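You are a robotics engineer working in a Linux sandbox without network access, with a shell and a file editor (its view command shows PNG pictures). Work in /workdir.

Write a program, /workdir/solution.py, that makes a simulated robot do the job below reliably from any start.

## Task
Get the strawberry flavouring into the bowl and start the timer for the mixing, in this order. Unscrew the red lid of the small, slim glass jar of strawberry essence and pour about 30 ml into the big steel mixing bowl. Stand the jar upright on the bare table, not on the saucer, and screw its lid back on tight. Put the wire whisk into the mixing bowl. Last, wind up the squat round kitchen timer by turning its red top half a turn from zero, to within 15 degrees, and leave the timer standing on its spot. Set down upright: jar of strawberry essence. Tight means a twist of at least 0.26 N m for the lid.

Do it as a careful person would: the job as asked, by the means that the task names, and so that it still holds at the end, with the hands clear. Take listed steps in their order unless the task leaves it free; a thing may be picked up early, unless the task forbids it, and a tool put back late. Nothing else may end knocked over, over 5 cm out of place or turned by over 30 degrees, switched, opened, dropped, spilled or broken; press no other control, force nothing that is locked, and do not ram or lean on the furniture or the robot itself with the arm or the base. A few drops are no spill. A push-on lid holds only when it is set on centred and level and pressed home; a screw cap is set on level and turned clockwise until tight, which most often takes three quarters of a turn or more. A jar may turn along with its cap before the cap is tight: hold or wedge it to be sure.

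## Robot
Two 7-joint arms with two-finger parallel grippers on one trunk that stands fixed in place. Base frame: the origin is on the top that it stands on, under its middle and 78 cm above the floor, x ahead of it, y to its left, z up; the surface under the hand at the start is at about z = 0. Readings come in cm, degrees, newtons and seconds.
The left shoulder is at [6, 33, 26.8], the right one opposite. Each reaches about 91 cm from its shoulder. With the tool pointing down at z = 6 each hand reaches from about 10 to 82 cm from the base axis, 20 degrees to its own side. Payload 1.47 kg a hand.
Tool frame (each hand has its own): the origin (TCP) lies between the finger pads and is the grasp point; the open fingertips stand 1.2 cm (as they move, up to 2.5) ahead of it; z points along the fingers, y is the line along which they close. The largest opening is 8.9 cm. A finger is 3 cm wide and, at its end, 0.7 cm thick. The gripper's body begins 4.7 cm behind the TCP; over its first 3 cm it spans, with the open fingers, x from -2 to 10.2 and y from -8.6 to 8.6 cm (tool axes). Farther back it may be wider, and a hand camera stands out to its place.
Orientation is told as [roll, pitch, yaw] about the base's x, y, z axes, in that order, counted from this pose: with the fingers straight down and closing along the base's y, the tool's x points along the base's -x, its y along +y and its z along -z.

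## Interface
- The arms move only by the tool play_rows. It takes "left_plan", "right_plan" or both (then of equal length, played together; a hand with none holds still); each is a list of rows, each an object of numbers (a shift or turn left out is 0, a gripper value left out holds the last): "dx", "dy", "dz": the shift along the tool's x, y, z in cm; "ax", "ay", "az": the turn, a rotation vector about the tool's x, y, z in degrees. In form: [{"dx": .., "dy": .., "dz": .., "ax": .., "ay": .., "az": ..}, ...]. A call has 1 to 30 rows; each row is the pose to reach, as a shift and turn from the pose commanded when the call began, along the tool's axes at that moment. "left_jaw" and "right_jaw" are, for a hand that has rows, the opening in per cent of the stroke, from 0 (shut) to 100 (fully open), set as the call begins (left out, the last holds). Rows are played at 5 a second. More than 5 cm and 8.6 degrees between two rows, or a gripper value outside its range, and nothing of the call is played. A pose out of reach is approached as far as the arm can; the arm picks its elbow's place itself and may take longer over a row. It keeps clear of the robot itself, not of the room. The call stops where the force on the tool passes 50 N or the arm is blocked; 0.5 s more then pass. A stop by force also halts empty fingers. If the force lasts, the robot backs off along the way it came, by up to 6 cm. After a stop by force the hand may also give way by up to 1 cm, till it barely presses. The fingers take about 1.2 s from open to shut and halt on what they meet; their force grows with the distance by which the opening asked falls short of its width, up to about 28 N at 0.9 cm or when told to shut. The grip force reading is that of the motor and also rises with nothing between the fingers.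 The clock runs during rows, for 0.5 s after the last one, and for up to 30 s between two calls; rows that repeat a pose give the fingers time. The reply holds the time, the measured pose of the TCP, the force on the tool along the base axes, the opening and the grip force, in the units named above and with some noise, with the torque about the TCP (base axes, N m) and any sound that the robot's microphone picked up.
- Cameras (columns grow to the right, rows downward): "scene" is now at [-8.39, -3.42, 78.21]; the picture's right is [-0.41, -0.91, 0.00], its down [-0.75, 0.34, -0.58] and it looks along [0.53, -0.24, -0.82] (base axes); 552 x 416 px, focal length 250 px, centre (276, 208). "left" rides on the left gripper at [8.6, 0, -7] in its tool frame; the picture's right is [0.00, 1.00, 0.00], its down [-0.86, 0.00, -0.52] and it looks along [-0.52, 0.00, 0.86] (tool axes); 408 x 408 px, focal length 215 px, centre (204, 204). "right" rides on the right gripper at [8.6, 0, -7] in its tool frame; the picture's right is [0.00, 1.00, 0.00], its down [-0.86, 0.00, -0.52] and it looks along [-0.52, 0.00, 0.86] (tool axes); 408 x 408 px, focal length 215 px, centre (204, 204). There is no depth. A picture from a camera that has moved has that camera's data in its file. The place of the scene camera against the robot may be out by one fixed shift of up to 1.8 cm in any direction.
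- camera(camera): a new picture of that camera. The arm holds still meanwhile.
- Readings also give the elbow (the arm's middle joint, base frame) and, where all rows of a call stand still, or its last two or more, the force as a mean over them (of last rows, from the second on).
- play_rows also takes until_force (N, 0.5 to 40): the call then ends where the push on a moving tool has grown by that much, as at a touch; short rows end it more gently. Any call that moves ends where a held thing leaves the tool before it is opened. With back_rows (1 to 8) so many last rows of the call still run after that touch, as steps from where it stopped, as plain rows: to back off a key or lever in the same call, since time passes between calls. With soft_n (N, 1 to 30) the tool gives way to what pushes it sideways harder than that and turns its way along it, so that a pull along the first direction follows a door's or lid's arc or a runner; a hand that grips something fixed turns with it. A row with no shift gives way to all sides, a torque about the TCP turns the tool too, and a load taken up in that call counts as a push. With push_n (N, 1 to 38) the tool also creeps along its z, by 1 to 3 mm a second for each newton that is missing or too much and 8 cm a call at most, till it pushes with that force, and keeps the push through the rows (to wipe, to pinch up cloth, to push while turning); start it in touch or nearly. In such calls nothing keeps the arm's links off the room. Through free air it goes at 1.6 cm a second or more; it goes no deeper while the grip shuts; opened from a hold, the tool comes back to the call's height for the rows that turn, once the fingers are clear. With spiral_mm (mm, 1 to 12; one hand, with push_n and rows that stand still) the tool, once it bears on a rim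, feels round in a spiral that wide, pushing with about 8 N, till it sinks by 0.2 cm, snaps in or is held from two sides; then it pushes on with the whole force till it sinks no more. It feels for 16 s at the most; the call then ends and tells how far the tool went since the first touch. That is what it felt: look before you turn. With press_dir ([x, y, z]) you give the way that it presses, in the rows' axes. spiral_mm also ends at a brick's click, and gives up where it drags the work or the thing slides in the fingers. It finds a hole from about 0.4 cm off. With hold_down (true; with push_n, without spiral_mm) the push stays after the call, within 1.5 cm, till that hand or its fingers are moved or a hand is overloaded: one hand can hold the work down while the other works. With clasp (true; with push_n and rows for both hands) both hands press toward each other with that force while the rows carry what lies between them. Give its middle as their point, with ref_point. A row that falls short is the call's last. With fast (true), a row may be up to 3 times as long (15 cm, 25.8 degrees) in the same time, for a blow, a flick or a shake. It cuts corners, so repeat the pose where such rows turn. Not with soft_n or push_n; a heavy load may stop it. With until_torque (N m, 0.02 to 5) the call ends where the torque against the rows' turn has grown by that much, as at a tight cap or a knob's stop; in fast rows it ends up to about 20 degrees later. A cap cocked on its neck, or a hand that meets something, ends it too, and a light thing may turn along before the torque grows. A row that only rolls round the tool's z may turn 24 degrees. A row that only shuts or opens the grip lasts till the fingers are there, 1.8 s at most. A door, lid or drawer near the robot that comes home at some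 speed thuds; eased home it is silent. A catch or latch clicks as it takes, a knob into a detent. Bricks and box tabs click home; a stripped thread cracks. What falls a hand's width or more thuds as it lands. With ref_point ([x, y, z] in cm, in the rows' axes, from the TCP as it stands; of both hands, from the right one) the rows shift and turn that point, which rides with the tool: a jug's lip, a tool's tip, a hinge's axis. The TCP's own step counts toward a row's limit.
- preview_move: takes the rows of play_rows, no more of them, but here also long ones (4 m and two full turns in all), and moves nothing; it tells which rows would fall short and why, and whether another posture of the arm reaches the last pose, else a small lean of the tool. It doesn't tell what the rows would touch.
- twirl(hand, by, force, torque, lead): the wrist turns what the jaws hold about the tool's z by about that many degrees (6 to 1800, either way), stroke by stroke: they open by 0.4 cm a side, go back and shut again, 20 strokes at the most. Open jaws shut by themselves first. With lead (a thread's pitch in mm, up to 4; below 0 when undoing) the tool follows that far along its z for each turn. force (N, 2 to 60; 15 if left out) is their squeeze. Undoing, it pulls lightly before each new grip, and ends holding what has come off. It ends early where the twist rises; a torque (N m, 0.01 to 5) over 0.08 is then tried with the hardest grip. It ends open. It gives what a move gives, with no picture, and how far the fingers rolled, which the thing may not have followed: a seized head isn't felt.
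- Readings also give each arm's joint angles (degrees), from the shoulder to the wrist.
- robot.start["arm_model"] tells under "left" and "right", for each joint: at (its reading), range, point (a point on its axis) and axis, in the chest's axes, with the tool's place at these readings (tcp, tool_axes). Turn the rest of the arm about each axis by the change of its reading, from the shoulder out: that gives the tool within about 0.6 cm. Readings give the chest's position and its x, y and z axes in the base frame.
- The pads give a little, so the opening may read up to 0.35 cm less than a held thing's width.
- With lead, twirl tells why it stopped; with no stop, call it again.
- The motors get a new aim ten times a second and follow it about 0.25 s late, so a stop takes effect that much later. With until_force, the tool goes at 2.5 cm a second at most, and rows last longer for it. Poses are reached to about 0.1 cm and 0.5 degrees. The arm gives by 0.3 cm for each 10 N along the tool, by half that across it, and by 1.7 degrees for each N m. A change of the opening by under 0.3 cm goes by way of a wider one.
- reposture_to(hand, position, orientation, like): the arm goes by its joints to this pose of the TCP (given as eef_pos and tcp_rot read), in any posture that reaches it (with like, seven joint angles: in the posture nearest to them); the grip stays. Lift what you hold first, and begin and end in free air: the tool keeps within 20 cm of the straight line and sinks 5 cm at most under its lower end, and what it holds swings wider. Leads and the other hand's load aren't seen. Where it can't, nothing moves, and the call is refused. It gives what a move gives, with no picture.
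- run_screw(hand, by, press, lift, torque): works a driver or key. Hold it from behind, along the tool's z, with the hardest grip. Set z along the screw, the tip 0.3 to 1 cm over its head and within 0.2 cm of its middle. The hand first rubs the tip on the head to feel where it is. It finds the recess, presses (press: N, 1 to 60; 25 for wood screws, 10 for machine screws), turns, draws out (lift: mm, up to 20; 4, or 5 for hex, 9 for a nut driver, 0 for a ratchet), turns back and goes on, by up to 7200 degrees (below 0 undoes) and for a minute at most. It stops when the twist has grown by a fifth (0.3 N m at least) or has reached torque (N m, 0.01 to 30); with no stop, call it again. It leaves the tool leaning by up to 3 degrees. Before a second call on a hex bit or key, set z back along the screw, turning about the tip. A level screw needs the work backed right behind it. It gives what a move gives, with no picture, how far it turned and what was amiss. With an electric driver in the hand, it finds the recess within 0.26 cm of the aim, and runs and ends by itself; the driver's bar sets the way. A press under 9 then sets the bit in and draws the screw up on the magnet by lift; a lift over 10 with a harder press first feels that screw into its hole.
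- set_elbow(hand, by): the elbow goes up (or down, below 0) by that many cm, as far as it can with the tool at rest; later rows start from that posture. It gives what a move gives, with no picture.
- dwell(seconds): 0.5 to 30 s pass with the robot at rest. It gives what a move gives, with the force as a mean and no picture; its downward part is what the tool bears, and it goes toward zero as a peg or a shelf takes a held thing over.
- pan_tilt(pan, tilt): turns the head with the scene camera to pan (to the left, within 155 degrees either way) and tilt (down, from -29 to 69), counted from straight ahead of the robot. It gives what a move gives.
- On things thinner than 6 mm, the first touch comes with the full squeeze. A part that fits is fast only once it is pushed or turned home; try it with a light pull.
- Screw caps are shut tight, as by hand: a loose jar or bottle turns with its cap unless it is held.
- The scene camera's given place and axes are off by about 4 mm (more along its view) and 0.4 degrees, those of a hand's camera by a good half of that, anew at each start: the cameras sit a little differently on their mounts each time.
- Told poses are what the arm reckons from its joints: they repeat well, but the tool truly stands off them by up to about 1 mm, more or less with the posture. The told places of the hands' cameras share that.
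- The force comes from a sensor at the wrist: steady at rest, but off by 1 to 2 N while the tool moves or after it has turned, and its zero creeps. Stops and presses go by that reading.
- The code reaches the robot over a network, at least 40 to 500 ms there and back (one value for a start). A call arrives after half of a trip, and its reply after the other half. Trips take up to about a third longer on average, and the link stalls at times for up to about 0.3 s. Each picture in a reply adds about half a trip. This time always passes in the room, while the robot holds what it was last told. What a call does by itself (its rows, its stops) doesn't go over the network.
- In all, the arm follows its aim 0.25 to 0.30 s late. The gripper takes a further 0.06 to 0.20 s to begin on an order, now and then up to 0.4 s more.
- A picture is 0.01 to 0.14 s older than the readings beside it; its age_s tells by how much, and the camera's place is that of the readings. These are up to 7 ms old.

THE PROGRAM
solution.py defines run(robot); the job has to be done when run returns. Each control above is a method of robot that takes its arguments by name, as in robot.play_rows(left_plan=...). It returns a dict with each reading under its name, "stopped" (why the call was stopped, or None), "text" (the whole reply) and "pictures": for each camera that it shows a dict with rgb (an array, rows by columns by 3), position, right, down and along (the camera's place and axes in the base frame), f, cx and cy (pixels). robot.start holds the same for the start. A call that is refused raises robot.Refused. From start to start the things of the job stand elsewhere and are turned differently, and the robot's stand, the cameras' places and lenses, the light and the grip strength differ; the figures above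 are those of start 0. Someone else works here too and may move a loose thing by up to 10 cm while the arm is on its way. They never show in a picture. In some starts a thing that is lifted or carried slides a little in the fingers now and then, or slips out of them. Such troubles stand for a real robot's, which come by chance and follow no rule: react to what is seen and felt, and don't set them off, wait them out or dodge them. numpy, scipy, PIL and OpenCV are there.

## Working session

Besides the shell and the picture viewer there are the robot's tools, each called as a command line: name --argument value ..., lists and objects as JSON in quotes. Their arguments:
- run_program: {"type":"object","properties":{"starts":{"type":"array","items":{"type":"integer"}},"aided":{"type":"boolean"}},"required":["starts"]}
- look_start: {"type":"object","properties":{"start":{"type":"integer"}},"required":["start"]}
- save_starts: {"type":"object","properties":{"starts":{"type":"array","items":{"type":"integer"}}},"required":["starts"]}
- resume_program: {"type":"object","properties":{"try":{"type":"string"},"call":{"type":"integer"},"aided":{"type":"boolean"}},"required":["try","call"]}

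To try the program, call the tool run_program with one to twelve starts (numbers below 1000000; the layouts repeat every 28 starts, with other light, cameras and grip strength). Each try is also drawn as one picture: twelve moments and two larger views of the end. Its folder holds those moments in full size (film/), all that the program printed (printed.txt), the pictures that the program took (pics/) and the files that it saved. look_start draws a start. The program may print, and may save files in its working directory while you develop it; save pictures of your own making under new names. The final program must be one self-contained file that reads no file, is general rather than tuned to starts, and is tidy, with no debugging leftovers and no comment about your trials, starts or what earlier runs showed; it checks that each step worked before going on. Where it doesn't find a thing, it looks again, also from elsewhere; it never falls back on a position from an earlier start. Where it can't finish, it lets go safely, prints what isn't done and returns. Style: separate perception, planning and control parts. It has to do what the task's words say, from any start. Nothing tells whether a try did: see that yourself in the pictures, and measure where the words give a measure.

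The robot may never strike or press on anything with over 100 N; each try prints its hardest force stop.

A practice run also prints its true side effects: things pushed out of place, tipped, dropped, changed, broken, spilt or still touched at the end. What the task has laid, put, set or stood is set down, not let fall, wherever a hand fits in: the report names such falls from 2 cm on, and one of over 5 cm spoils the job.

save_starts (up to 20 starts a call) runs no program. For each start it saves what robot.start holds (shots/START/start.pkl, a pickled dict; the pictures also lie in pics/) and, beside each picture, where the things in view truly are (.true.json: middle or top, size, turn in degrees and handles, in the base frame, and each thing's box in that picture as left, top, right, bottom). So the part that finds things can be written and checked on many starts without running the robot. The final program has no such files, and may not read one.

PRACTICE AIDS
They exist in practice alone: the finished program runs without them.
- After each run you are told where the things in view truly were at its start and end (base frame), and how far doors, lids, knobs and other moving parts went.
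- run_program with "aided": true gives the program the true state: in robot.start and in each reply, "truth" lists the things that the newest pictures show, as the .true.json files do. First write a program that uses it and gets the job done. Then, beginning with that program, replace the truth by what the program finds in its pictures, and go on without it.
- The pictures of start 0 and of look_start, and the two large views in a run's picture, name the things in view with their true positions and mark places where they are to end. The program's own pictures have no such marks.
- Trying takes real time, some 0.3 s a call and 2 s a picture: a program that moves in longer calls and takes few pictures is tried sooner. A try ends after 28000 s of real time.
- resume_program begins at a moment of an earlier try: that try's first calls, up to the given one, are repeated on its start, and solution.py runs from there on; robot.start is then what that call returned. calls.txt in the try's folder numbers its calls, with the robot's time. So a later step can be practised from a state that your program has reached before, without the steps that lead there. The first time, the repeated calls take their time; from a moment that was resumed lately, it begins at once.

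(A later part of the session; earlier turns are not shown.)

run_program --starts '[68,69,70,71,72,73,74,75,76,77,78,79]' --aided true

```text
start 68: the program ran to its end; ended at 394 s after 179 calls; force stops 0; side effects: none; picture: runs/014_start68/film.png
truly, at the start (base frame, cm): jar of strawberry essence middle [30.0, -27.4, 5.6], turned -90.0 degrees; steel mixing bowl middle [54.1, -21.6, 6.3], turned -87.0 degrees; work table top [32.0, 20.0, 0.0], turned -90.0 degrees; whisk middle [55.0, 7.8, 2.7], turned 0.0 degrees; dial middle [24.3, -9.4, 4.8], turned to 0.0 degrees (shut 0.0, open 355.0); lid middle [30.0, -27.4, 10.1], turned -90.0 degrees; lid middle [70.5, 13.6, 26.8], turned -90.0 degrees; saucer middle [30.0, -27.4, 1.0], turned -90.0 degrees; rose middle [39.8, -41.2, 4.0], turned -90.0 degrees; leafy cutting middle [39.9, -44.3, 4.3], turned -90.0 degrees; kitchen timer middle [24.3, -9.4, 1.7], turned 53.0 degrees; small glass middle [40.0, -42.0, 2.3], turned -90.0 degrees
truly, at the end (base frame, cm): jar of strawberry essence middle [24.9, 2.0, 5.0], turned -76.0 degrees; steel mixing bowl middle [54.1, -21.6, 6.3], turned -88.0 degrees; work table top [32.0, 20.0, 0.0], turned -90.0 degrees; whisk middle [48.7, -22.4, 9.8], turned 15.0 degrees; dial middle [24.1, -9.6, 4.8], turned to 180.1 degrees (shut 0.0, open 355.0); lid middle [24.9, 2.0, 9.5], turned -52.0 degrees; rose middle [39.8, -41.2, 4.0], turned -90.0 degrees; kitchen timer middle [24.1, -9.6, 1.7], turned 52.0 degrees; leafy cutting middle [39.9, -44.3, 4.3], turned -90.0 degrees; small glass middle [40.0, -42.0, 2.3], turned -90.0 degrees; saucer middle [30.0, -27.4, 1.0], turned -90.0 degrees
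truly, parts that move: dial turns from 0 (shut) to 355 (open) degrees: 0 at the start, 0 to 180.8 on the way, 180.1 at the end

start 69: the program ran to its end; ended at 448 s after 239 calls; force stops 0; side effects: none; picture: runs/014_start69/film.png
truly, at the start (base frame, cm): jar of strawberry essence middle [38.5, -23.0, 5.6], turned -90.0 degrees; steel mixing bowl middle [68.0, -21.2, 6.3], turned 0.0 degrees; work table top [37.0, 20.0, 0.0], turned -90.0 degrees; whisk middle [63.4, 12.2, 2.7], turned 0.0 degrees; dial middle [26.4, -0.4, 4.8], turned to 0.0 degrees (shut 0.0, open 355.0); lid middle [38.5, -23.0, 10.1], turned -90.0 degrees; kitchen timer middle [26.4, -0.4, 1.7], turned -94.0 degrees
truly, at the end (base frame, cm): jar of strawberry essence middle [45.4, -11.4, 5.0], turned -93.0 degrees; steel mixing bowl middle [68.0, -21.2, 6.3], turned 0.0 degrees; work table top [37.0, 20.0, 0.0], turned -90.0 degrees; whisk middle [63.4, 12.2, 2.7], turned 0.0 degrees; dial middle [26.4, -0.4, 4.8], turned to 0.0 degrees (shut 0.0, open 355.0); lid middle [45.4, -11.4, 9.5], turned -37.0 degrees; sieve middle [45.1, 25.6, 2.7], turned -146.0 degrees; sunflower oil bottle middle [79.0, 18.0, 13.7], turned -90.0 degrees; glass plate middle [49.7, 27.4, 1.1], turned -90.0 degrees; saucer middle [38.5, -23.0, 1.0], turned -90.0 degrees; rose middle [44.8, -41.2, 4.0], turned -90.0 degrees; leafy cutting middle [44.9, -44.3, 4.3], turned -90.0 degrees; lid middle [80.0, 30.0, 9.5], turned -100.0 degrees; dish of oil middle [75.5, 5.0, 2.3], turned -90.0 degrees; small glass middle [45.0, -42.0, 2.3], turned -90.0 degrees; lid middle [77.5, 38.0, 9.5], turned -85.0 degrees
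truly, parts that move: dial turns from 0 (shut) to 355 (open) degrees: 0 at the start, 0 to 0 on the way, 0 at the end
Stopped: could not get hold of the whisk. Not done: put the whisk into the bowl; wind the timer.

start 70: the program ran to its end; ended at 342 s after 177 calls; force stops 0; side effects: none; picture: runs/014_start70/film.png
truly, at the start (base frame, cm): jar of strawberry essence middle [30.0, -25.9, 5.6], turned -90.0 degrees; steel mixing bowl middle [54.0, -17.9, 6.3], turned -90.0 degrees; work table top [32.0, 20.0, 0.0], turned -90.0 degrees; whisk middle [55.0, 9.3, 2.7], turned 0.0 degrees; dial middle [35.4, -6.0, 4.8], turned to 0.0 degrees (shut 0.0, open 355.0); lid middle [30.0, -25.9, 10.1], turned -90.0 degrees; lid middle [70.5, 15.1, 26.8], turned -90.0 degrees; saucer middle [30.0, -25.9, 1.0], turned -90.0 degrees; rose middle [39.8, -41.2, 4.0], turned -90.0 degrees; leafy cutting middle [39.9, -44.3, 4.3], turned -90.0 degrees; kitchen timer middle [35.4, -6.0, 1.7], turned -162.0 degrees; small glass middle [40.0, -42.0, 2.3], turned -90.0 degrees
truly, at the end (base frame, cm): jar of strawberry essence middle [14.1, -2.4, 5.0], turned -86.0 degrees; steel mixing bowl middle [54.0, -17.9, 6.3], turned -90.0 degrees; work table top [32.0, 20.0, 0.0], turned -90.0 degrees; whisk middle [48.7, -19.0, 9.8], turned 18.0 degrees; dial middle [35.4, -6.0, 4.8], turned to 178.8 degrees (shut 0.0, open 355.0); kitchen timer middle [35.4, -6.0, 1.7], turned -164.0 degrees; lid middle [14.1, -2.4, 9.5], turned -53.0 degrees; sieve middle [36.6, 22.7, 2.7], turned -146.0 degrees; glass plate middle [41.2, 24.5, 1.1], turned -90.0 degrees; spoon middle [40.0, 48.6, 0.9], turned 6.0 degrees; lid middle [70.5, 15.1, 26.8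], turned -90.0 degrees; saucer middle [30.0, -25.9, 1.0], turned -90.0 degrees; lid middle [69.0, 35.1, 9.5], turned -85.0 degrees; teaspoon middle [43.0, 55.6, 0.7], turned -6.0 degrees; pastry brush middle [60.0, 39.1, 0.6], turned -90.0 degrees; egg middle [22.5, 55.7, 3.1], turned -87.0 degrees
truly, parts that move: dial turns from 0 (shut) to 355 (open) degrees: 0 at the start, 0 to 179.6 on the way, 178.8 at the end

start 71: the program ran to its end; ended at 378 s after 190 calls; force stops 0; side effects: none; picture: runs/014_start71/film.png
truly, at the start (base frame, cm): jar of strawberry essence middle [30.0, -27.6, 5.6], turned -90.0 degrees; steel mixing bowl middle [55.4, -21.4, 6.3], turned -173.0 degrees; work table top [32.0, 20.0, 0.0], turned -90.0 degrees; whisk middle [55.0, 7.7, 2.7], turned 0.0 degrees; dial middle [21.1, -6.2, 4.8], turned to 0.0 degrees (shut 0.0, open 355.0); lid middle [70.5, 13.4, 26.8], turned -90.0 degrees; lid middle [30.0, -27.6, 10.1], turned -90.0 degrees; sunflower oil bottle middle [70.5, 13.4, 13.7], turned -90.0 degrees; dish of oil middle [67.0, 0.4, 2.3], turned -90.0 degrees; sieve middle [36.6, 21.0, 2.7], turned -146.0 degrees; glass plate middle [41.2, 22.8, 1.1], turned -90.0 degrees; rose middle [39.8, -41.2, 4.0], turned -90.0 degrees; saucer middle [30.0, -27.6, 1.0], turned -90.0 degrees; kitchen timer middle [21.1, -6.2, 1.7], turned -17.0 degrees; lid middle [71.5, 25.4, 9.5], turned -100.0 degrees; leafy cutting middle [39.9, -44.3, 4.3], turned -90.0 degrees
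truly, at the end (base frame, cm): jar of strawberry essence middle [33.5, -14.6, 5.0], turned -89.0 degrees; steel mixing bowl middle [55.4, -21.4, 6.3], turned -173.0 degrees; work table top [32.0, 20.0, 0.0], turned -90.0 degrees; whisk middle [50.2, -20.0, 9.8], turned -12.0 degrees; dial middle [21.1, -6.5, 4.8], turned to 181.4 degrees (shut 0.0, open 355.0); lid middle [33.5, -14.6, 9.5], turned -40.0 degrees; rose middle [39.8, -41.2, 4.0], turned -90.0 degrees; kitchen timer middle [21.1, -6.5, 1.7], turned -18.0 degrees; leafy cutting middle [39.9, -44.3, 4.3], turned -90.0 degrees; small glass middle [40.0, -42.0, 2.3], turned -90.0 degrees; saucer middle [30.0, -27.6, 1.0], turned -90.0 degrees
truly, parts that move: dial turns from 0 (shut) to 355 (open) degrees: 0 at the start, 0 to 182.4 on the way, 181.4 at the end

start 72: the program ran to its end; ended at 356 s after 185 calls; force stops 0; side effects: none; picture: runs/014_start72/film.png
truly, at the start (base frame, cm): jar of strawberry essence middle [30.0, -26.6, 5.6], turned -90.0 degrees; steel mixing bowl middle [54.0, -18.6, 6.3], turned -90.0 degrees; work table top [32.0, 20.0, 0.0], turned -90.0 degrees; whisk middle [55.0, 8.6, 2.7], turned 0.0 degrees; dial middle [35.4, -12.7, 4.8], turned to 0.0 degrees (shut 0.0, open 355.0); lid middle [30.0, -26.6, 10.1], turned -90.0 degrees; rose middle [39.8, -41.2, 4.0], turned -90.0 degrees; lid middle [70.5, 14.4, 26.8], turned -90.0 degrees; leafy cutting middle [39.9, -44.3, 4.3], turned -90.0 degrees; saucer middle [30.0, -26.6, 1.0], turned -90.0 degrees; small glass middle [40.0, -42.0, 2.3], turned -90.0 degrees; kitchen timer middle [35.4, -12.7, 1.7], turned -177.0 degrees; sieve middle [36.6, 22.0, 2.7], turned -146.0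 degrees; sunflower oil bottle middle [70.5, 14.4, 13.7], turned -90.0 degrees
truly, at the end (base frame, cm): jar of strawberry essence middle [17.0, -2.6, 5.0], turned -90.0 degrees; steel mixing bowl middle [54.0, -18.6, 6.3], turned -90.0 degrees; whisk middle [50.3, -22.5, 9.8], turned 42.0 degrees; dial middle [35.4, -12.7, 4.8], turned to 179.8 degrees (shut 0.0, open 355.0); lid middle [17.0, -2.6, 9.5], turned -53.0 degrees; kitchen timer middle [35.4, -12.7, 1.7], turned -179.0 degrees; saucer middle [30.0, -26.6, 1.0], turned -90.0 degrees; sieve middle [36.6, 22.0, 2.7], turned -146.0 degrees; spoon middle [40.0, 47.9, 0.9], turned 6.0 degrees; glass plate middle [41.2, 23.8, 1.1], turned -90.0 degrees; lid middle [70.5, 14.4, 26.8], turned -90.0 degrees; lid middle [69.0, 34.4, 9.5], turned -85.0 degrees; rose middle [39.8, -41.2, 4.0], turned -90.0 degrees; teaspoon middle [43.0, 54.9, 0.7], turned -6.0 degrees; pastry brush middle [60.0, 38.4, 0.6], turned -90.0 degrees; egg middle [22.5, 55.0, 3.1], turned -87.0 degrees
truly, parts that move: dial turns from 0 (shut) to 355 (open) degrees: 0 at the start, 0 to 180.4 on the way, 179.8 at the end

start 73: the program ran to its end; ended at 319 s after 175 calls; force stops 0; side effects: none; picture: runs/014_start73/film.png
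truly, at the start (base frame, cm): jar of strawberry essence middle [27.3, -23.0, 5.6], turned -90.0 degrees; steel mixing bowl middle [63.5, -17.7, 6.3], turned 101.0 degrees; work table top [32.0, 20.0, 0.0], turned -90.0 degrees; whisk middle [52.3, 12.2, 2.7], turned 0.0 degrees; dial middle [26.9, -3.5, 4.8], turned to 0.0 degrees (shut 0.0, open 355.0); lid middle [27.3, -23.0, 10.1], turned -90.0 degrees; rose middle [39.8, -41.2, 4.0], turned -90.0 degrees; leafy cutting middle [39.9, -44.3, 4.3], turned -90.0 degrees; lid middle [67.8, 18.0, 26.8], turned -90.0 degrees; small glass middle [40.0, -42.0, 2.3], turned -90.0 degrees; saucer middle [27.3, -23.0, 1.0], turned -90.0 degrees; kitchen timer middle [26.9, -3.5, 1.7], turned -172.0 degrees; sunflower oil bottle middle [67.8, 18.0, 13.7], turned -90.0 degrees; sieve middle [34.0, 25.6, 2.7], turned -146.0 degrees
truly, at the end (base frame, cm): jar of strawberry essence middle [37.9, -16.0, 5.0], turned -96.0 degrees; steel mixing bowl middle [63.5, -17.7, 6.3], turned 101.0 degrees; work table top [32.0, 20.0, 0.0], turned -90.0 degrees; whisk middle [58.1, -17.3, 9.8], turned -12.0 degrees; dial middle [26.8, -3.6, 4.8], turned to 181.9 degrees (shut 0.0, open 355.0); lid middle [37.9, -16.0, 9.5], turned -80.0 degrees; kitchen timer middle [26.8, -3.6, 1.7], turned -173.0 degrees; lid middle [67.8, 18.0, 26.8], turned -90.0 degrees; sieve middle [34.0, 25.6, 2.7], turned -146.0 degrees; glass plate middle [38.6, 27.4, 1.1], turned -90.0 degrees; lid middle [66.3, 38.0, 9.5], turned -85.0 degrees; saucer middle [27.3, -23.0, 1.0], turned -90.0 degrees; spoon middle [37.3, 51.5, 0.9], turned 6.0 degrees; lid middle [68.8, 30.0, 9.5], turned -100.0 degrees; pastry brush middle [57.3, 42.0, 0.6], turned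 -90.0 degrees; baking powder jar middle [66.3, 38.0, 5.0], turned -85.0 degrees
truly, parts that move: dial turns from 0 (shut) to 355 (open) degrees: 0 at the start, 0 to 182.5 on the way, 181.9 at the end

start 74: the program ran to its end; ended at 311 s after 167 calls; force stops 0; side effects: none; picture: runs/014_start74/film.png
truly, at the start (base frame, cm): jar of strawberry essence middle [35.0, -23.7, 5.6], turned -90.0 degrees; steel mixing bowl middle [58.9, -16.6, 6.3], turned -85.0 degrees; work table top [37.0, 25.0, 0.0], turned -90.0 degrees; whisk middle [60.0, 11.5, 2.7], turned 0.0 degrees; dial middle [37.9, -5.2, 4.8], turned to 0.0 degrees (shut 0.0, open 355.0); lid middle [35.0, -23.7, 10.1], turned -90.0 degrees; rose middle [44.8, -36.2, 4.0], turned -90.0 degrees; saucer middle [35.0, -23.7, 1.0], turned -90.0 degrees; lid middle [75.5, 17.3, 26.8], turned -90.0 degrees; leafy cutting middle [44.9, -39.3, 4.3], turned -90.0 degrees; kitchen timer middle [37.9, -5.2, 1.7], turned -54.0 degrees; small glass middle [45.0, -37.0, 2.3], turned -90.0 degrees; sieve middle [41.6, 24.8, 2.7], turned -146.0 degrees
truly, at the end (base frame, cm): jar of strawberry essence middle [17.1, -1.0, 5.0], turned -90.0 degrees; steel mixing bowl middle [58.9, -16.6, 6.3], turned -85.0 degrees; work table top [37.0, 25.0, 0.0], turned -90.0 degrees; whisk middle [54.0, -18.5, 9.8], turned 16.0 degrees; dial middle [37.7, -5.2, 4.8], turned to 180.0 degrees (shut 0.0, open 355.0); lid middle [17.1, -1.0, 9.5], turned -54.0 degrees; kitchen timer middle [37.7, -5.2, 1.7], turned -55.0 degrees; sieve middle [41.6, 24.8, 2.7], turned -146.0 degrees; saucer middle [35.0, -23.7, 1.0], turned -90.0 degrees; glass plate middle [46.2, 26.6, 1.1],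 turned -90.0 degrees; spoon middle [45.0, 50.8, 0.9], turned 6.0 degrees; lid middle [75.5, 17.3, 26.8], turned -90.0 degrees; egg middle [27.5, 57.9, 3.1], turned -87.0 degrees; rose middle [44.8, -36.2, 4.0], turned -90.0 degrees; measuring cup middle [26.9, 63.0, 2.9], turned 106.0 degrees; teaspoon middle [48.0, 57.8, 0.7], turned -6.0 degrees
truly, parts that move: dial turns from 0 (shut) to 355 (open) degrees: 0 at the start, 0 to 180.9 on the way, 180 at the end

start 75: the program ran to its end; ended at 332 s after 159 calls; force stops 0; side effects: none; picture: runs/014_start75/film.png
truly, at the start (base frame, cm): jar of strawberry essence middle [26.8, -23.0, 5.6], turned -90.0 degrees; steel mixing bowl middle [60.9, -22.2, 6.3], turned -89.0 degrees; work table top [32.0, 20.0, 0.0], turned -90.0 degrees; whisk middle [51.7, 12.2, 2.7], turned 0.0 degrees; dial middle [7.6, -19.2, 4.8], turned to 0.0 degrees (shut 0.0, open 355.0); lid middle [26.8, -23.0, 10.1], turned -90.0 degrees; lid middle [67.3, 18.0, 26.8], turned -90.0 degrees; sieve middle [33.4, 25.6, 2.7], turned -146.0 degrees; glass plate middle [38.0, 27.4, 1.1], turned -90.0 degrees; rose middle [39.8, -41.2, 4.0], turned -90.0 degrees
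truly, at the end (base frame, cm): jar of strawberry essence middle [24.6, -6.9, 5.0], turned -91.0 degrees; steel mixing bowl middle [60.9, -22.2, 6.3], turned -90.0 degrees; whisk middle [55.5, -22.9, 9.7], turned 12.0 degrees; dial middle [7.6, -19.2, 4.8], turned to 0.0 degrees (shut 0.0, open 355.0); kitchen timer middle [7.6, -19.2, 1.7], turned -23.0 degrees; lid middle [24.6, -6.9, 9.5], turned -31.0 degrees; saucer middle [26.8, -23.0, 1.0], turned -90.0 degrees; rose middle [39.8, -41.2, 4.0], turned -90.0 degrees; leafy cutting middle [39.9, -44.3, 4.3], turned -90.0 degrees
truly, parts that move: dial turns from 0 (shut) to 355 (open) degrees: 0 at the start, 0 to 0 on the way, 0 at the end
Stopped: the left hand could not roll (0.1 cm and 6 degrees short). Not done: wind the timer.

start 76: the program ran to its end; ended at 43 s after 24 calls; force stops 0; side effects: none; picture: runs/014_start76/film.png
truly, at the start (base frame, cm): jar of strawberry essence middle [35.0, -14.8, 5.6], turned -90.0 degrees; steel mixing bowl middle [70.8, -7.1, 6.3], turned -83.0 degrees; work table top [37.0, 25.0, 0.0], turned -90.0 degrees; whisk middle [60.0, 20.4, 2.7], turned 0.0 degrees; dial middle [42.7, 10.9, 4.8], turned to 0.0 degrees (shut 0.0, open 355.0); lid middle [35.0, -14.8, 10.1], turned -90.0 degrees; lid middle [75.5, 26.2, 26.8], turned -90.0 degrees; kitchen timer middle [42.7, 10.9, 1.7], turned -178.0 degrees; saucer middle [35.0, -14.8, 1.0], turned -90.0 degrees; sieve middle [41.7, 33.8, 2.7], turned -146.0 degrees; rose middle [44.8, -36.2, 4.0], turned -90.0 degrees; glass plate middle [46.2, 35.6, 1.1], turned -90.0 degrees; leafy cutting middle [44.9, -39.3, 4.3], turned -90.0 degrees; small glass middle [45.0, -37.0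, 2.3], turned -90.0 degrees; sunflower oil bottle middle [75.5, 26.2, 13.7], turned -90.0 degrees
truly, at the end (base frame, cm): jar of strawberry essence middle [35.2, -15.0, 5.6], turned -94.0 degrees; steel mixing bowl middle [70.8, -7.1, 6.3], turned -83.0 degrees; work table top [37.0, 25.0, 0.0], turned -90.0 degrees; whisk middle [60.0, 20.4, 2.7], turned 0.0 degrees; dial middle [42.7, 10.9, 4.8], turned to 0.0 degrees (shut 0.0, open 355.0); lid middle [35.2, -15.0, 10.1], turned -94.0 degrees; saucer middle [35.0, -14.8, 1.0], turned -90.0 degrees; kitchen timer middle [42.7, 10.9, 1.7], turned -178.0 degrees; rose middle [44.8, -36.2, 4.0], turned -90.0 degrees; small glass middle [45.0, -37.0, 2.3], turned -90.0 degrees; leafy cutting middle [44.9, -39.3, 4.3], turned -90.0 degrees; sieve middle [41.7, 33.8, 2.7], turned -146.0 degrees; glass plate middle [46.2, 35.6, 1.1], turned -90.0 degrees; lid middle [75.5, 26.2, 26.8], turned -90.0 degrees; spoon middle [45.0, 59.7, 0.9], turned 6.0 degrees; lid middle [74.0, 46.2, 9.5], turned -85.0 degrees
truly, parts that move: dial turns from 0 (shut) to 355 (open) degrees: 0 at the start, 0 to 0 on the way, 0 at the end
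Stopped: the right hand did not get to its place (stopped in row 8 (right hand): the held thing left the tool; the commanded pose is now the measured one). Not done: unscrew the lid; pour the essence; stand the jar; screw the lid on; put the whisk into the bowl; wind the timer.

start 77: the program ran to its end; ended at 269 s after 138 calls; force stops 0; side effects: none; picture: runs/014_start77/film.png
truly, at the start (base frame, cm): jar of strawberry essence middle [35.0, -15.6, 5.6], turned -90.0 degrees; steel mixing bowl middle [69.3, -12.0, 6.3], turned 29.0 degrees; work table top [37.0, 25.0, 0.0], turned -90.0 degrees; whisk middle [60.0, 19.6, 2.7], turned 0.0 degrees; dial middle [26.4, 2.4, 4.8], turned to 0.0 degrees (shut 0.0, open 355.0); lid middle [35.0, -15.6, 10.1], turned -90.0 degrees; kitchen timer middle [26.4, 2.4, 1.7], turned -49.0 degrees; saucer middle [35.0, -15.6, 1.0], turned -90.0 degrees; lid middle [75.5, 25.4, 26.8], turned -90.0 degrees; rose middle [44.8, -36.2, 4.0], turned -90.0 degrees; sieve middle [41.7, 32.9, 2.7], turned -146.0 degrees; leafy cutting middle [44.9, -39.3, 4.3], turned -90.0 degrees; glass plate middle [46.2, 34.7, 1.1], turned -90.0 degrees
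truly, at the end (base frame, cm): jar of strawberry essence middle [45.5, -8.4, 5.0], turned -92.0 degrees; steel mixing bowl middle [69.3, -12.0, 6.3], turned 29.0 degrees; work table top [37.0, 25.0, 0.0], turned -90.0 degrees; whisk middle [60.0, 19.6, 2.7], turned 0.0 degrees; dial middle [26.4, 2.4, 4.8], turned to 0.0 degrees (shut 0.0, open 355.0); sieve middle [41.7, 32.9, 2.7], turned -146.0 degrees; glass plate middle [46.2, 34.7, 1.1], turned -90.0 degrees; sunflower oil bottle middle [75.5, 25.4, 13.7], turned -90.0 degrees; lid middle [45.5, -8.4, 9.5], turned -81.0 degrees; dish of oil middle [72.0, 12.4, 2.3], turned -90.0 degrees; kitchen timer middle [26.4, 2.4, 1.7], turned -49.0 degrees; lid middle [76.5, 37.4, 9.5], turned -100.0 degrees; salt jar middle [76.5, 37.4, 5.0], turned -100.0 degrees; lid middle [74.0, 45.4, 9.5], turned -85.0 degrees; pastry brush middle [65.0, 49.4, 0.6], turned -90.0 degrees; baking powder jar middle [74.0, 45.4, 5.0], turned -85.0 degrees
truly, parts that move: dial turns from 0 (shut) to 355 (open) degrees: 0 at the start, 0 to 0 on the way, 0 at the end
Stopped: the right hand did not get to its place (6.9 cm and 0 degrees short). Not done: put the whisk into the bowl; wind the timer.

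start 78: the program ran to its end; ended at 212 s after 98 calls; force stops 0; side effects: essence jar is still touched; picture: runs/014_start78/film.png
truly, at the start (base frame, cm): jar of strawberry essence middle [35.0, -24.6, 5.6], turned -90.0 degrees; steel mixing bowl middle [59.0, -16.6, 6.3], turned -90.0 degrees; work table top [37.0, 25.0, 0.0], turned -90.0 degrees; whisk middle [60.0, 10.6, 2.7], turned 0.0 degrees; dial middle [18.7, -13.0, 4.8], turned to 0.0 degrees (shut 0.0, open 355.0); lid middle [35.0, -24.6, 10.1], turned -90.0 degrees; sieve middle [41.6, 24.0, 2.7], turned -146.0 degrees; glass plate middle [46.2, 25.8, 1.1], turned -90.0 degrees; kitchen timer middle [18.7, -13.0, 1.7], turned -163.0 degrees; rose middle [44.8, -36.2, 4.0], turned -90.0 degrees; saucer middle [35.0, -24.6, 1.0], turned -90.0 degrees; sunflower oil bottle middle [75.5, 16.4, 13.7], turned -90.0 degrees; leafy cutting middle [44.9, -39.3, 4.3], turned -90.0 degrees
truly, at the end (base frame, cm): jar of strawberry essence middle [30.6, -4.1, 5.0], turned -87.0 degrees; steel mixing bowl middle [59.0, -16.6, 6.3], turned -90.0 degrees; work table top [37.0, 25.0, 0.0], turned -90.0 degrees; whisk middle [60.0, 10.6, 2.7], turned 0.0 degrees; dial middle [18.7, -13.0, 4.8], turned to 0.0 degrees (shut 0.0, open 355.0); lid middle [30.5, -4.1, 9.8], turned -174.0 degrees; kitchen timer middle [18.7, -13.0, 1.7], turned -163.0 degrees; saucer middle [35.0, -24.6, 1.0], turned -90.0 degrees; sieve middle [41.6, 24.0, 2.7], turned -146.0 degrees; glass plate middle [46.2, 25.8, 1.1], turned -90.0 degrees; rose middle [44.8, -36.2, 4.0], turned -90.0 degrees; small glass middle [45.0, -37.0, 2.3], turned -90.0 degrees; leafy cutting middle [44.9, -39.3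, 4.3], turned -90.0 degrees; dish of oil middle [72.0, 3.4, 2.3], turned -90.0 degrees
truly, parts that move: dial turns from 0 (shut) to 355 (open) degrees: 0 at the start, 0 to 0 on the way, 0 at the end
Stopped: the right hand could not roll (1.5 cm and 0 degrees short). Not done: screw the lid on; put the whisk into the bowl; wind the timer.

start 79: the program ran to its end; ended at 290 s after 143 calls; force stops 0; side effects: none; picture: runs/014_start79/film.png
truly, at the start (base frame, cm): jar of strawberry essence middle [30.0, -18.0, 5.6], turned -90.0 degrees; steel mixing bowl middle [56.3, -13.3, 6.3], turned -7.0 degrees; work table top [37.0, 25.0, 0.0], turned -90.0 degrees; whisk middle [54.9, 17.2, 2.7], turned 0.0 degrees; dial middle [10.6, 11.0, 4.8], turned to 0.0 degrees (shut 0.0, open 355.0); lid middle [30.0, -18.0, 10.1], turned -90.0 degrees; lid middle [70.5, 23.0, 26.8], turned -90.0 degrees; saucer middle [30.0, -18.0, 1.0], turned -90.0 degrees; rose middle [44.8, -36.2, 4.0], turned -90.0 degrees; sieve middle [36.6, 30.6, 2.7], turned -146.0 degrees; leafy cutting middle [44.9, -39.3, 4.3], turned -90.0 degrees; glass plate middle [41.2, 32.4, 1.1], turned -90.0 degrees; sunflower oil bottle middle [70.5, 23.0, 13.7], turned -90.0 degrees; small glass middle [45.0, -37.0, 2.3], turned -90.0 degrees
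truly, at the end (base frame, cm): jar of strawberry essence middle [23.0, -4.1, 5.0], turned -90.0 degrees; steel mixing bowl middle [56.3, -13.3, 6.3], turned -7.0 degrees; work table top [37.0, 25.0, 0.0], turned -90.0 degrees; whisk middle [54.9, 17.2, 2.7], turned 0.0 degrees; dial middle [10.6, 11.0, 4.8], turned to 0.0 degrees (shut 0.0, open 355.0); sieve middle [36.6, 30.6, 2.7], turned -146.0 degrees; lid middle [70.5, 23.0, 26.8], turned -90.0 degrees; glass plate middle [41.2, 32.4, 1.1], turned -90.0 degrees; sunflower oil bottle middle [70.5, 23.0, 13.7], turned -90.0 degrees; dish of oil middle [67.0, 10.0, 2.3], turned -90.0 degrees; lid middle [23.0, -4.1, 9.5], turned -24.0 degrees; lid middle [71.5, 35.0, 9.5], turned -100.0 degrees; salt jar middle [71.5, 35.0, 5.0], turned -100.0 degrees; lid middle [69.0, 43.0, 9.5], turned -85.0 degrees; kitchen timer middle [10.6, 11.0, 1.7], turned -4.0 degrees; pastry brush middle [60.0, 47.0, 0.6], turned -90.0 degrees
truly, parts that move: dial turns from 0 (shut) to 355 (open) degrees: 0 at the start, 0 to 0 on the way, 0 at the end
Stopped: the right hand did not get to its place (10.6 cm and 0 degrees short). Not done: put the whisk into the bowl; wind the timer.
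```

```bash
cd /workdir; tail -16 runs/014_start76/log.txt | cut -c1-260; echo ------78; awk '/STEP pour/,0' runs/014_start78/log.txt | cut -c1-200 | grep -v "T saucer\|T timer\|T dial\|T whisk"| tail -52
```

```text
    T lid [35.0, -14.8, 10.1] -90.0 0
    T lid [74.0, 46.2, 9.5] -85.0 0
  . fit top [ 34.8  -14.83  11.  ] -0.09 0.01 43
22 37.8 play {'until_force': 6} R [34.9,-14.83,11.69] [0.1,-0.2,167.2] w6.19 g0.0 F[0.07,0.06,0.12] M[0.01,-0.02,0.0] q[16,-15,17,152,6,43,40]
    T lid [35.0, -14.8, 10.1] -90.0 0
    T lid [74.0, 46.2, 9.5] -85.0 0
  . roll [21.5  0.5 11.3] 90 360.18 1.05
  . hold [21.5  0.5  0. ] -180 0 90.00 3.52
23 41.0 play {'right_jaw': 0.0} R [34.92,-14.82,11.71] [0.1,-0.2,167.2] w3.88 g27.0 F[-0.02,0.1,0.27] M[-0.02,0.0,0.0] q[16,-15,17,152,6,43,40]
    T lid [35.0, -14.8, 10.1] -90.0 0
    T lid [74.0, 46.2, 9.5] -85.0 0
24 43.1 play  R [31.12,-10.47,14.56] [0.1,-0.1,167.2] w0.0 g22.3 F[0.0,-0.1,0.4] M[0.01,0.0,-0.01] q[20,-20,22,150,10,49,47]
    STOP stopped in row 8 (right hand): the held thing left the tool; the commanded pose is now the measured one
    T jar [35.2, -15.0, 5.6] -94.0 0
    T lid [35.2, -15.0, 10.1] -94.0 0
    T lid [74.0, 46.2, 9.5] -85.0 0
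------78
    T lid [29.0, -23.2, 4.2] -174.0 0
73 pic right
74 pic left
75 145.6 play  L [31.23,-3.75,21.2] [-1.0,77.9,19.0] w4.14 g26.5 F[0.0,-0.1,-2.0] M[0.0,0.01,-0.03] q[27,33,2,98,51,110,-142]
    T jar [30.6, -4.0, 21.0] -89.0 0
76 151.1 play  L [55.11,-17.66,20.75] [0.4,78.2,110.4] w4.14 g26.8 F[-0.3,-0.1,-1.8] M[0.01,0.01,0.03] q[36,28,3,106,131,41,-147]
    T jar [55.3, -18.3, 20.6] 1.0 0
77 pic left
78 pic scene
  . rim 12.90 [ 59.1 -17.5  12.5] 0.34 0.18557051
79 158.6 play  L [52.01,-18.76,19.75] [89.0,5.5,-172.0] w4.14 g26.9 F[0.01,-0.11,-1.88] M[-0.03,-0.01,0.03] q[22,34,16,108,122,58,-69]
    T jar [52.1, -19.5, 19.7] -54.0 85
80 pic left
81 163.7 dwel {'seconds': 4.0}
82 pic left
83 167.3 play  L [55.11,-17.61,20.84] [-0.3,78.0,109.4] w4.14 g26.2 F[-0.1,-0.3,-1.7] M[0.0,0.0,0.01] q[36,28,4,106,130,40,-147]
    T jar [55.3, -18.3, 20.7] 1.0 0
84 170.0 dwel {'seconds': 2.0}
    T jar [55.3, -18.2, 20.6] 1.0 0
85 pic left
86 pic scene
  . STEP stand the jar
87 177.5 play  L [31.33,-3.81,7.29] [-1.9,78.0,18.2] w4.14 g26.8 F[0.2,-0.2,-1.3] M[0.02,-0.04,-0.03] q[28,49,2,94,48,101,-152]
    T jar [30.7, -4.1, 7.1] -89.0 0
88 178.6 play  L [31.29,-3.78,7.2] [-1.4,78.0,18.6] w4.14 g26.3 F[-0.04,-0.22,-1.68] M[0.01,0.0,-0.02] q[28,49,2,94,48,101,-152]
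    T jar [30.6, -4.0, 7.0] -89.0 0
89 181.8 play {'until_force': 3.0} L [31.28,-3.84,5.18] [-1.5,78.1,18.5] w4.14 g26.6 F[0.2,-0.1,0.2] M[0.01,0.01,0.02] q[28,52,3,93,48,100,-153]
    STOP stopped in row 13 (left hand): the force on the tool changed by as much as was asked; the commanded pose now lies on the row's line, as far along as t
    T jar [30.6, -4.1, 5.0] -89.0 0
  . stood [ 0.04 -0.11  0.01]
90 pic left
  . STEP screw the lid on
91 186.2 play  R [30.59,-4.07,16.54] [-0.1,-0.1,29.9] w3.88 g26.8 F[-0.1,-0.3,-0.2] M[0.05,-0.01,0.01] q[72,-13,-22,141,-6,52,-155]
    T lid [30.5, -4.2, 14.7] -174.0 0
92 187.5 play  R [30.6,-4.18,13.71] [0.0,-0.1,29.9] w3.88 g27.4 F[0.27,0.29,-0.32] M[-0.02,-0.03,0.01] q[72,-10,-22,144,-6,46,-156]
    T lid [30.5, -4.3, 11.9] -174.0 0
93 pic right
    T lid [30.5, -4.3, 12.0] -174.0 0
94 pic left
95 190.4 play {'until_force': 4.0} R [30.65,-4.1,12.68] [0.0,-0.1,29.9] w3.88 g27.1 F[0.2,-0.1,0.5] M[0.03,0.01,0.0] q[72,-9,-22,144,-5,44,-156]
    STOP stopped in row 8 (right hand): the force on the tool changed by as much as was asked; the commanded pose now lies on the row's line, as far along as t
    T lid [30.5, -4.2, 10.9] -174.0 0
  . seat [0.06 0.03 1.15]
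96 208.9 play {'push_n': 8, 'spiral_mm': 4} R [30.78,-3.92,11.53] [0.0,-0.2,30.0] w3.88 g27.3 F[0.96,0.55,7.48] M[-0.03,-0.02,-0.01] q[70,-7,-21,145,-4,42,-158]
    TEXT ['the right tool went since the first touch: [0.15, 0.08, 0.0]']
    T jar [30.7, -4.0, 5.0] -87.0 0
    T lid [30.7, -4.0, 9.8] -174.0 0
  . spiral [0.19 0.21 0.  ]
97 211.0 play {'right_jaw': 58.56} R [30.68,-3.96,11.54] [-0.2,-0.3,30.0] w5.28 g0.1 F[-0.27,0.05,0.2] M[0.01,0.02,0.0] q[70,-7,-20,145,-4,42,-157]
    T jar [30.6, -4.1, 5.0] -87.0 1
    T lid [30.5, -4.1, 9.8] -174.0 1
98 212.4 play  R [31.01,-3.95,10.07] [0.1,0.0,29.5] w5.28 g0.1 F[0.1,0.0,-0.1] M[0.0,0.01,0.0] q[70,-4,-21,145,-2,39,-158]
```

```bash
cd /workdir; for s in 77 79; do echo ---- $s; awk '/STEP put/,0' runs/014_start$s/log.txt | grep -v "    T " | cut -c1-330; done; echo ---- 69; awk '/STEP put/,0' runs/014_start69/log.txt | grep -v "    T " | grep -v "repo\|pic" | cut -c1-150 | head -30; echo --- 75;  awk '/STEP wind/,0' runs/014_start75/log.txt | grep -v "    T " | cut -c1-300
```

```text
---- 77
  . STEP put the whisk into the bowl
  . whisk plans 17 7.22
  . whisk plan right 47 -5.73
131 251.5 play  L [46.8,-4.95,33.99] [0.3,77.9,70.2] w7.21 g0.0 F[0.0,0.4,0.6] M[0.06,-0.03,0.01] q[13,13,5,108,78,85,-121]
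132 255.4 repo  L [39.74,36.77,37.13] [-0.2,-0.3,179.4] w7.21 g0.1 F[0.2,0.2,-0.4] M[-0.04,0.04,-0.01] q[77,-53,-46,115,-37,105,33]
133 258.5 repo  R [48.4,17.73,34.1] [-0.2,43.1,-179.0] w5.16 g0.1 F[-0.2,-1.1,-0.2] M[0.1,-0.03,0.09] q[58,19,3,87,-45,58,79]
134 261.0 play {'right_jaw': 100.0} R [49.07,19.19,20.89] [0.1,42.9,-178.9] w8.88 g0.0 F[-0.8,-1.3,0.4] M[0.13,-0.04,0.12] q[59,28,1,93,-53,47,92]
135 pic right
  . whisk [49.59 19.56  1.4 ] 0 0.53
136 266.0 repo  L [22.06,19.95,38.02] [0.2,-0.1,0.1] w7.21 g0.1 F[-0.4,0.4,0.3] M[-0.05,-0.08,-0.01] q[40,-51,0,131,0,100,-140]
137 267.1 play {'left_jaw': 100.0} L [21.88,20.06,38.0] [-0.3,0.1,0.1] w8.88 g0.1 F[-0.6,0.1,0.2] M[0.0,-0.12,-0.01] q[40,-51,-1,132,0,100,-140]
138 268.7 play  R [48.66,18.59,27.17] [0.1,42.9,-178.9] w8.88 g0.1 F[-0.3,-1.3,-0.2] M[0.13,-0.03,0.12] q[58,23,2,91,-49,52,85]
    TEXT ['right hand out of reach, approached as far as the arm can: row 4 (row 4: the arm would meet the other arm; short by 3.5 cm and 0.0 degrees)']
---- 79
  . STEP put the whisk into the bowl
  . whisk plans 20 3.67
  . whisk plan right 55 -3.83
136 272.2 play  L [26.31,-2.11,34.02] [-0.6,77.8,29.1] w7.21 g0.2 F[0.0,0.4,-0.1] M[-0.02,0.01,0.05] q[23,7,4,115,60,110,-131]
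137 276.4 repo  L [39.74,36.74,37.24] [-0.5,-0.2,178.9] w7.21 g0.0 F[-0.1,-1.3,-1.4] M[0.2,-0.06,0.04] q[76,-53,-46,115,-37,105,33]
138 279.5 repo  R [44.48,16.77,34.07] [0.1,35.2,-177.8] w5.28 g0.0 F[0.0,-0.3,-1.1] M[0.05,-0.08,0.0] q[61,15,0,89,-35,61,73]
139 282.1 play {'right_jaw': 100.0} R [44.38,17.07,20.96] [0.0,34.8,-178.2] w8.88 g0.1 F[-0.1,-0.7,-1.0] M[0.1,-0.09,0.05] q[61,21,-1,101,-42,46,85]
140 pic right
  . whisk [44.24 16.66  1.4 ] 0 0.84
141 287.4 repo  L [21.95,20.02,38.04] [0.0,0.2,0.1] w7.21 g0.0 F[-0.9,1.7,-1.2] M[-0.26,-0.17,0.03] q[40,-51,0,131,0,100,-140]
142 288.6 play {'left_jaw': 100.0} L [22.04,19.99,38.01] [-0.1,0.2,0.2] w8.88 g0.1 F[-1.0,1.7,-1.1] M[-0.26,-0.18,0.03] q[40,-51,-1,131,0,100,-140]
143 289.9 play  R [44.41,17.06,23.45] [0.0,34.8,-178.1] w8.88 g0.1 F[-0.1,-0.3,-1.2] M[0.04,-0.09,0.01] q[61,19,0,100,-40,49,82]
    TEXT ['right hand out of reach, approached as far as the arm can: row 2 (row 2: the arm would meet the other arm; short by 0.8 cm and 0.0 degrees)']
---- 69
  . STEP put the whisk into the bowl
  . whisk plans 18 3.84
  . whisk plan right 55 11.37
144 255.7 play  L [47.38,-8.2,33.94] [0.5,77.7,60.3] w7.19 g0.0 F[0.1,0.5,-0.3] M[-0.05,0.02,0.02] q[17,24,4,94,73,92,-118]
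147 263.5 play {'right_jaw': 100.0} R [52.97,11.77,20.95] [-0.1,34.9,-179.9] w8.87 g0.1 F[0.0,-0.2,-0.1] M[0.03,0.0,0.03] q[49,22,1,100,-42,41,78]
  . whisk [53.8 11.9  1.4] 0 0.70
150 269.1 play {'left_jaw': 100.0} L [21.98,19.99,38.02] [-0.1,0.0,0.0] w8.87 g0.0 F[0.2,0.6,0.0] M[-0.07,0.06,-0.05] q[40,-51,-1,131,0,100,-140]
151 270.9 play  R [52.93,11.87,34.04] [0.1,35.0,179.8] w8.87 g0.0 F[0.1,0.0,0.1] M[0.0,0.02,0.0] q[49,17,4,88,-34,58,66]
153 276.7 play {'right_jaw': 100.0} R [21.98,-20.01,37.96] [0.1,0.0,0.2] w8.87 g0.0 F[-0.4,0.1,0.1] M[-0.03,-0.04,0.01] q[40,-51,-1,132,0,100,-140]
158 282.0 play {'left_jaw': 100.0} L [52.11,13.98,38.08] [0.3,7.8,169.9] w8.87 g0.0 F[-0.4,0.2,0.1] M[-0.03,-0.03,-0.02] q[21,-2,2,96,-1,78,13]
160 286.7 play {'right_jaw': 100.0} R [53.95,-18.0,38.0] [0.3,7.8,-169.9] w8.87 g0.1 F[-0.1,-0.2,0.1] M[0.04,-0.01,0.01] q[17,-1,1,95,-1,78,8]
  . whisk [55.4 11.9  1.4] 0 1.34
  . whisk plans 18 3.81
  . whisk plan right 55 11.37
166 303.4 play {'right_jaw': 100.0} R [53.04,11.96,20.89] [0.1,35.1,-178.9] w8.87 g0.1 F[0.0,-0.3,0.0] M[0.04,0.01,0.03] q[49,22,1,100,-42,41,77]
  . whisk [53.2  12.01  1.4 ] 0 0.63
169 309.1 play {'left_jaw': 100.0} L [22.02,19.98,38.01] [0.1,0.0,0.0] w8.87 g0.0 F[-0.2,0.5,0.0] M[-0.07,0.0,-0.04] q[40,-51,-1,131,0,100,-140]
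170 310.8 play  R [53.06,11.94,34.0] [0.0,35.0,-178.9] w8.87 g0.0 F[0.1,-0.3,0.1] M[0.04,0.02,0.03] q[48,16,4,88,-34,56,65]
172 316.6 play {'right_jaw': 100.0} R [22.0,-20.0,37.97] [0.0,0.0,-0.2] w8.87 g0.0 F[-0.1,0.3,0.4] M[-0.05,0.0,0.01] q[40,-51,0,131,0,100,-140]
177 321.9 play {'left_jaw': 100.0} L [52.0,13.99,37.99] [0.1,7.9,169.9] w8.87 g0.0 F[-0.5,0.0,0.3] M[0.0,-0.03,-0.01] q[22,-2,1,96,-2,78,13]
179 326.6 play {'right_jaw': 100.0} R [53.97,-17.93,37.92] [0.2,8.2,-169.6] w8.87 g0.0 F[0.1,-0.4,0.2] M[0.06,0.02,0.01] q[18,-2,0,96,-1,77,8]
  . whisk [55.4 11.9  1.4] 0 1.36
  . whisk plans 18 3.81
  . whisk plan right 55 11.37
185 344.8 play {'right_jaw': 100.0} R [53.01,12.04,21.0] [0.2,35.0,-178.7] w8.87 g0.0 F[-0.1,-0.7,0.1] M[0.09,0.0,0.06] q[48,22,2,100,-43,41,77]
  . whisk [53.55 12.01  1.4 ] 0 0.57
188 350.4 play {'left_jaw': 100.0} L [22.0,20.02,37.99] [0.1,0.2,-0.1] w8.87 g0.0 F[0.3,0.6,-0.1] M[-0.08,0.07,-0.05] q[40,-51,0,131,0,100,-140]
189 352.1 play  R [52.97,12.0,34.01] [0.2,34.9,-178.7] w8.87 g0.0 F[0.3,-0.5,0.1] M[0.06,0.05,0.04] q[47,17,6,88,-34,57,65]
191 357.8 play {'right_jaw': 100.0} R [22.0,-20.02,37.98] [0.1,0.0,0.0] w8.87 g0.1 F[-0.3,-0.1,0.3] M[0.02,-0.04,0.01] q[40,-51,-1,132,0,100,-140]
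196 363.1 play {'left_jaw': 100.0} L [51.94,14.03,38.03] [0.0,8.1,169.9] w8.87 g0.1 F[-0.2,0.1,0.4] M[-0.02,0.01,-0.02] q[22,-2,1,97,-2,78,13]
--- 75
  . STEP wind the timer
  . roll [  7.5 -19.    6. ] 50 221.82 1.38
154 322.5 play  R [49.7,-24.26,33.92] [-0.4,-22.2,-168.0] w8.88 g0.1 F[-0.1,0.4,-0.2] M[-0.05,0.0,0.02] q[37,16,-32,79,6,109,-6]
155 324.9 repo  R [39.74,-36.78,37.14] [0.5,-0.2,-179.3] w8.88 g0.0 F[-0.6,0.3,0.0] M[-0.07,-0.09,0.0] q[76,-53,-46,115,-37,105,33]
156 328.5 repo  L [7.49,-19.05,34.02] [0.0,-0.1,-113.0] w7.25 g0.0 F[1.1,-0.4,-0.3] M[0.06,0.16,-0.01] q[89,8,0,88,0,83,155]
157 330.3 play {'left_jaw': 85.59} L [7.47,-18.9,20.96] [-0.1,0.2,-113.4] w7.64 g0.0 F[1.3,-0.1,-0.6] M[0.02,0.19,0.0] q[87,10,1,107,0,63,155]
158 pic left
  . fit top [  7.4  -19.72   5.9 ] -0.05 0.01 43
159 332.3 play  L [7.47,-18.89,21.01] [-0.1,0.1,-156.8] w7.64 g0.0 F[1.0,0.0,-0.9] M[0.03,0.16,0.0] q[83,10,5,107,-1,63,112]
    TEXT ['left hand out of reach, approached as far as the arm can: row 3 (row 3: the arm would meet the other arm; short by 0.0 cm and 7.0 degrees)']
```

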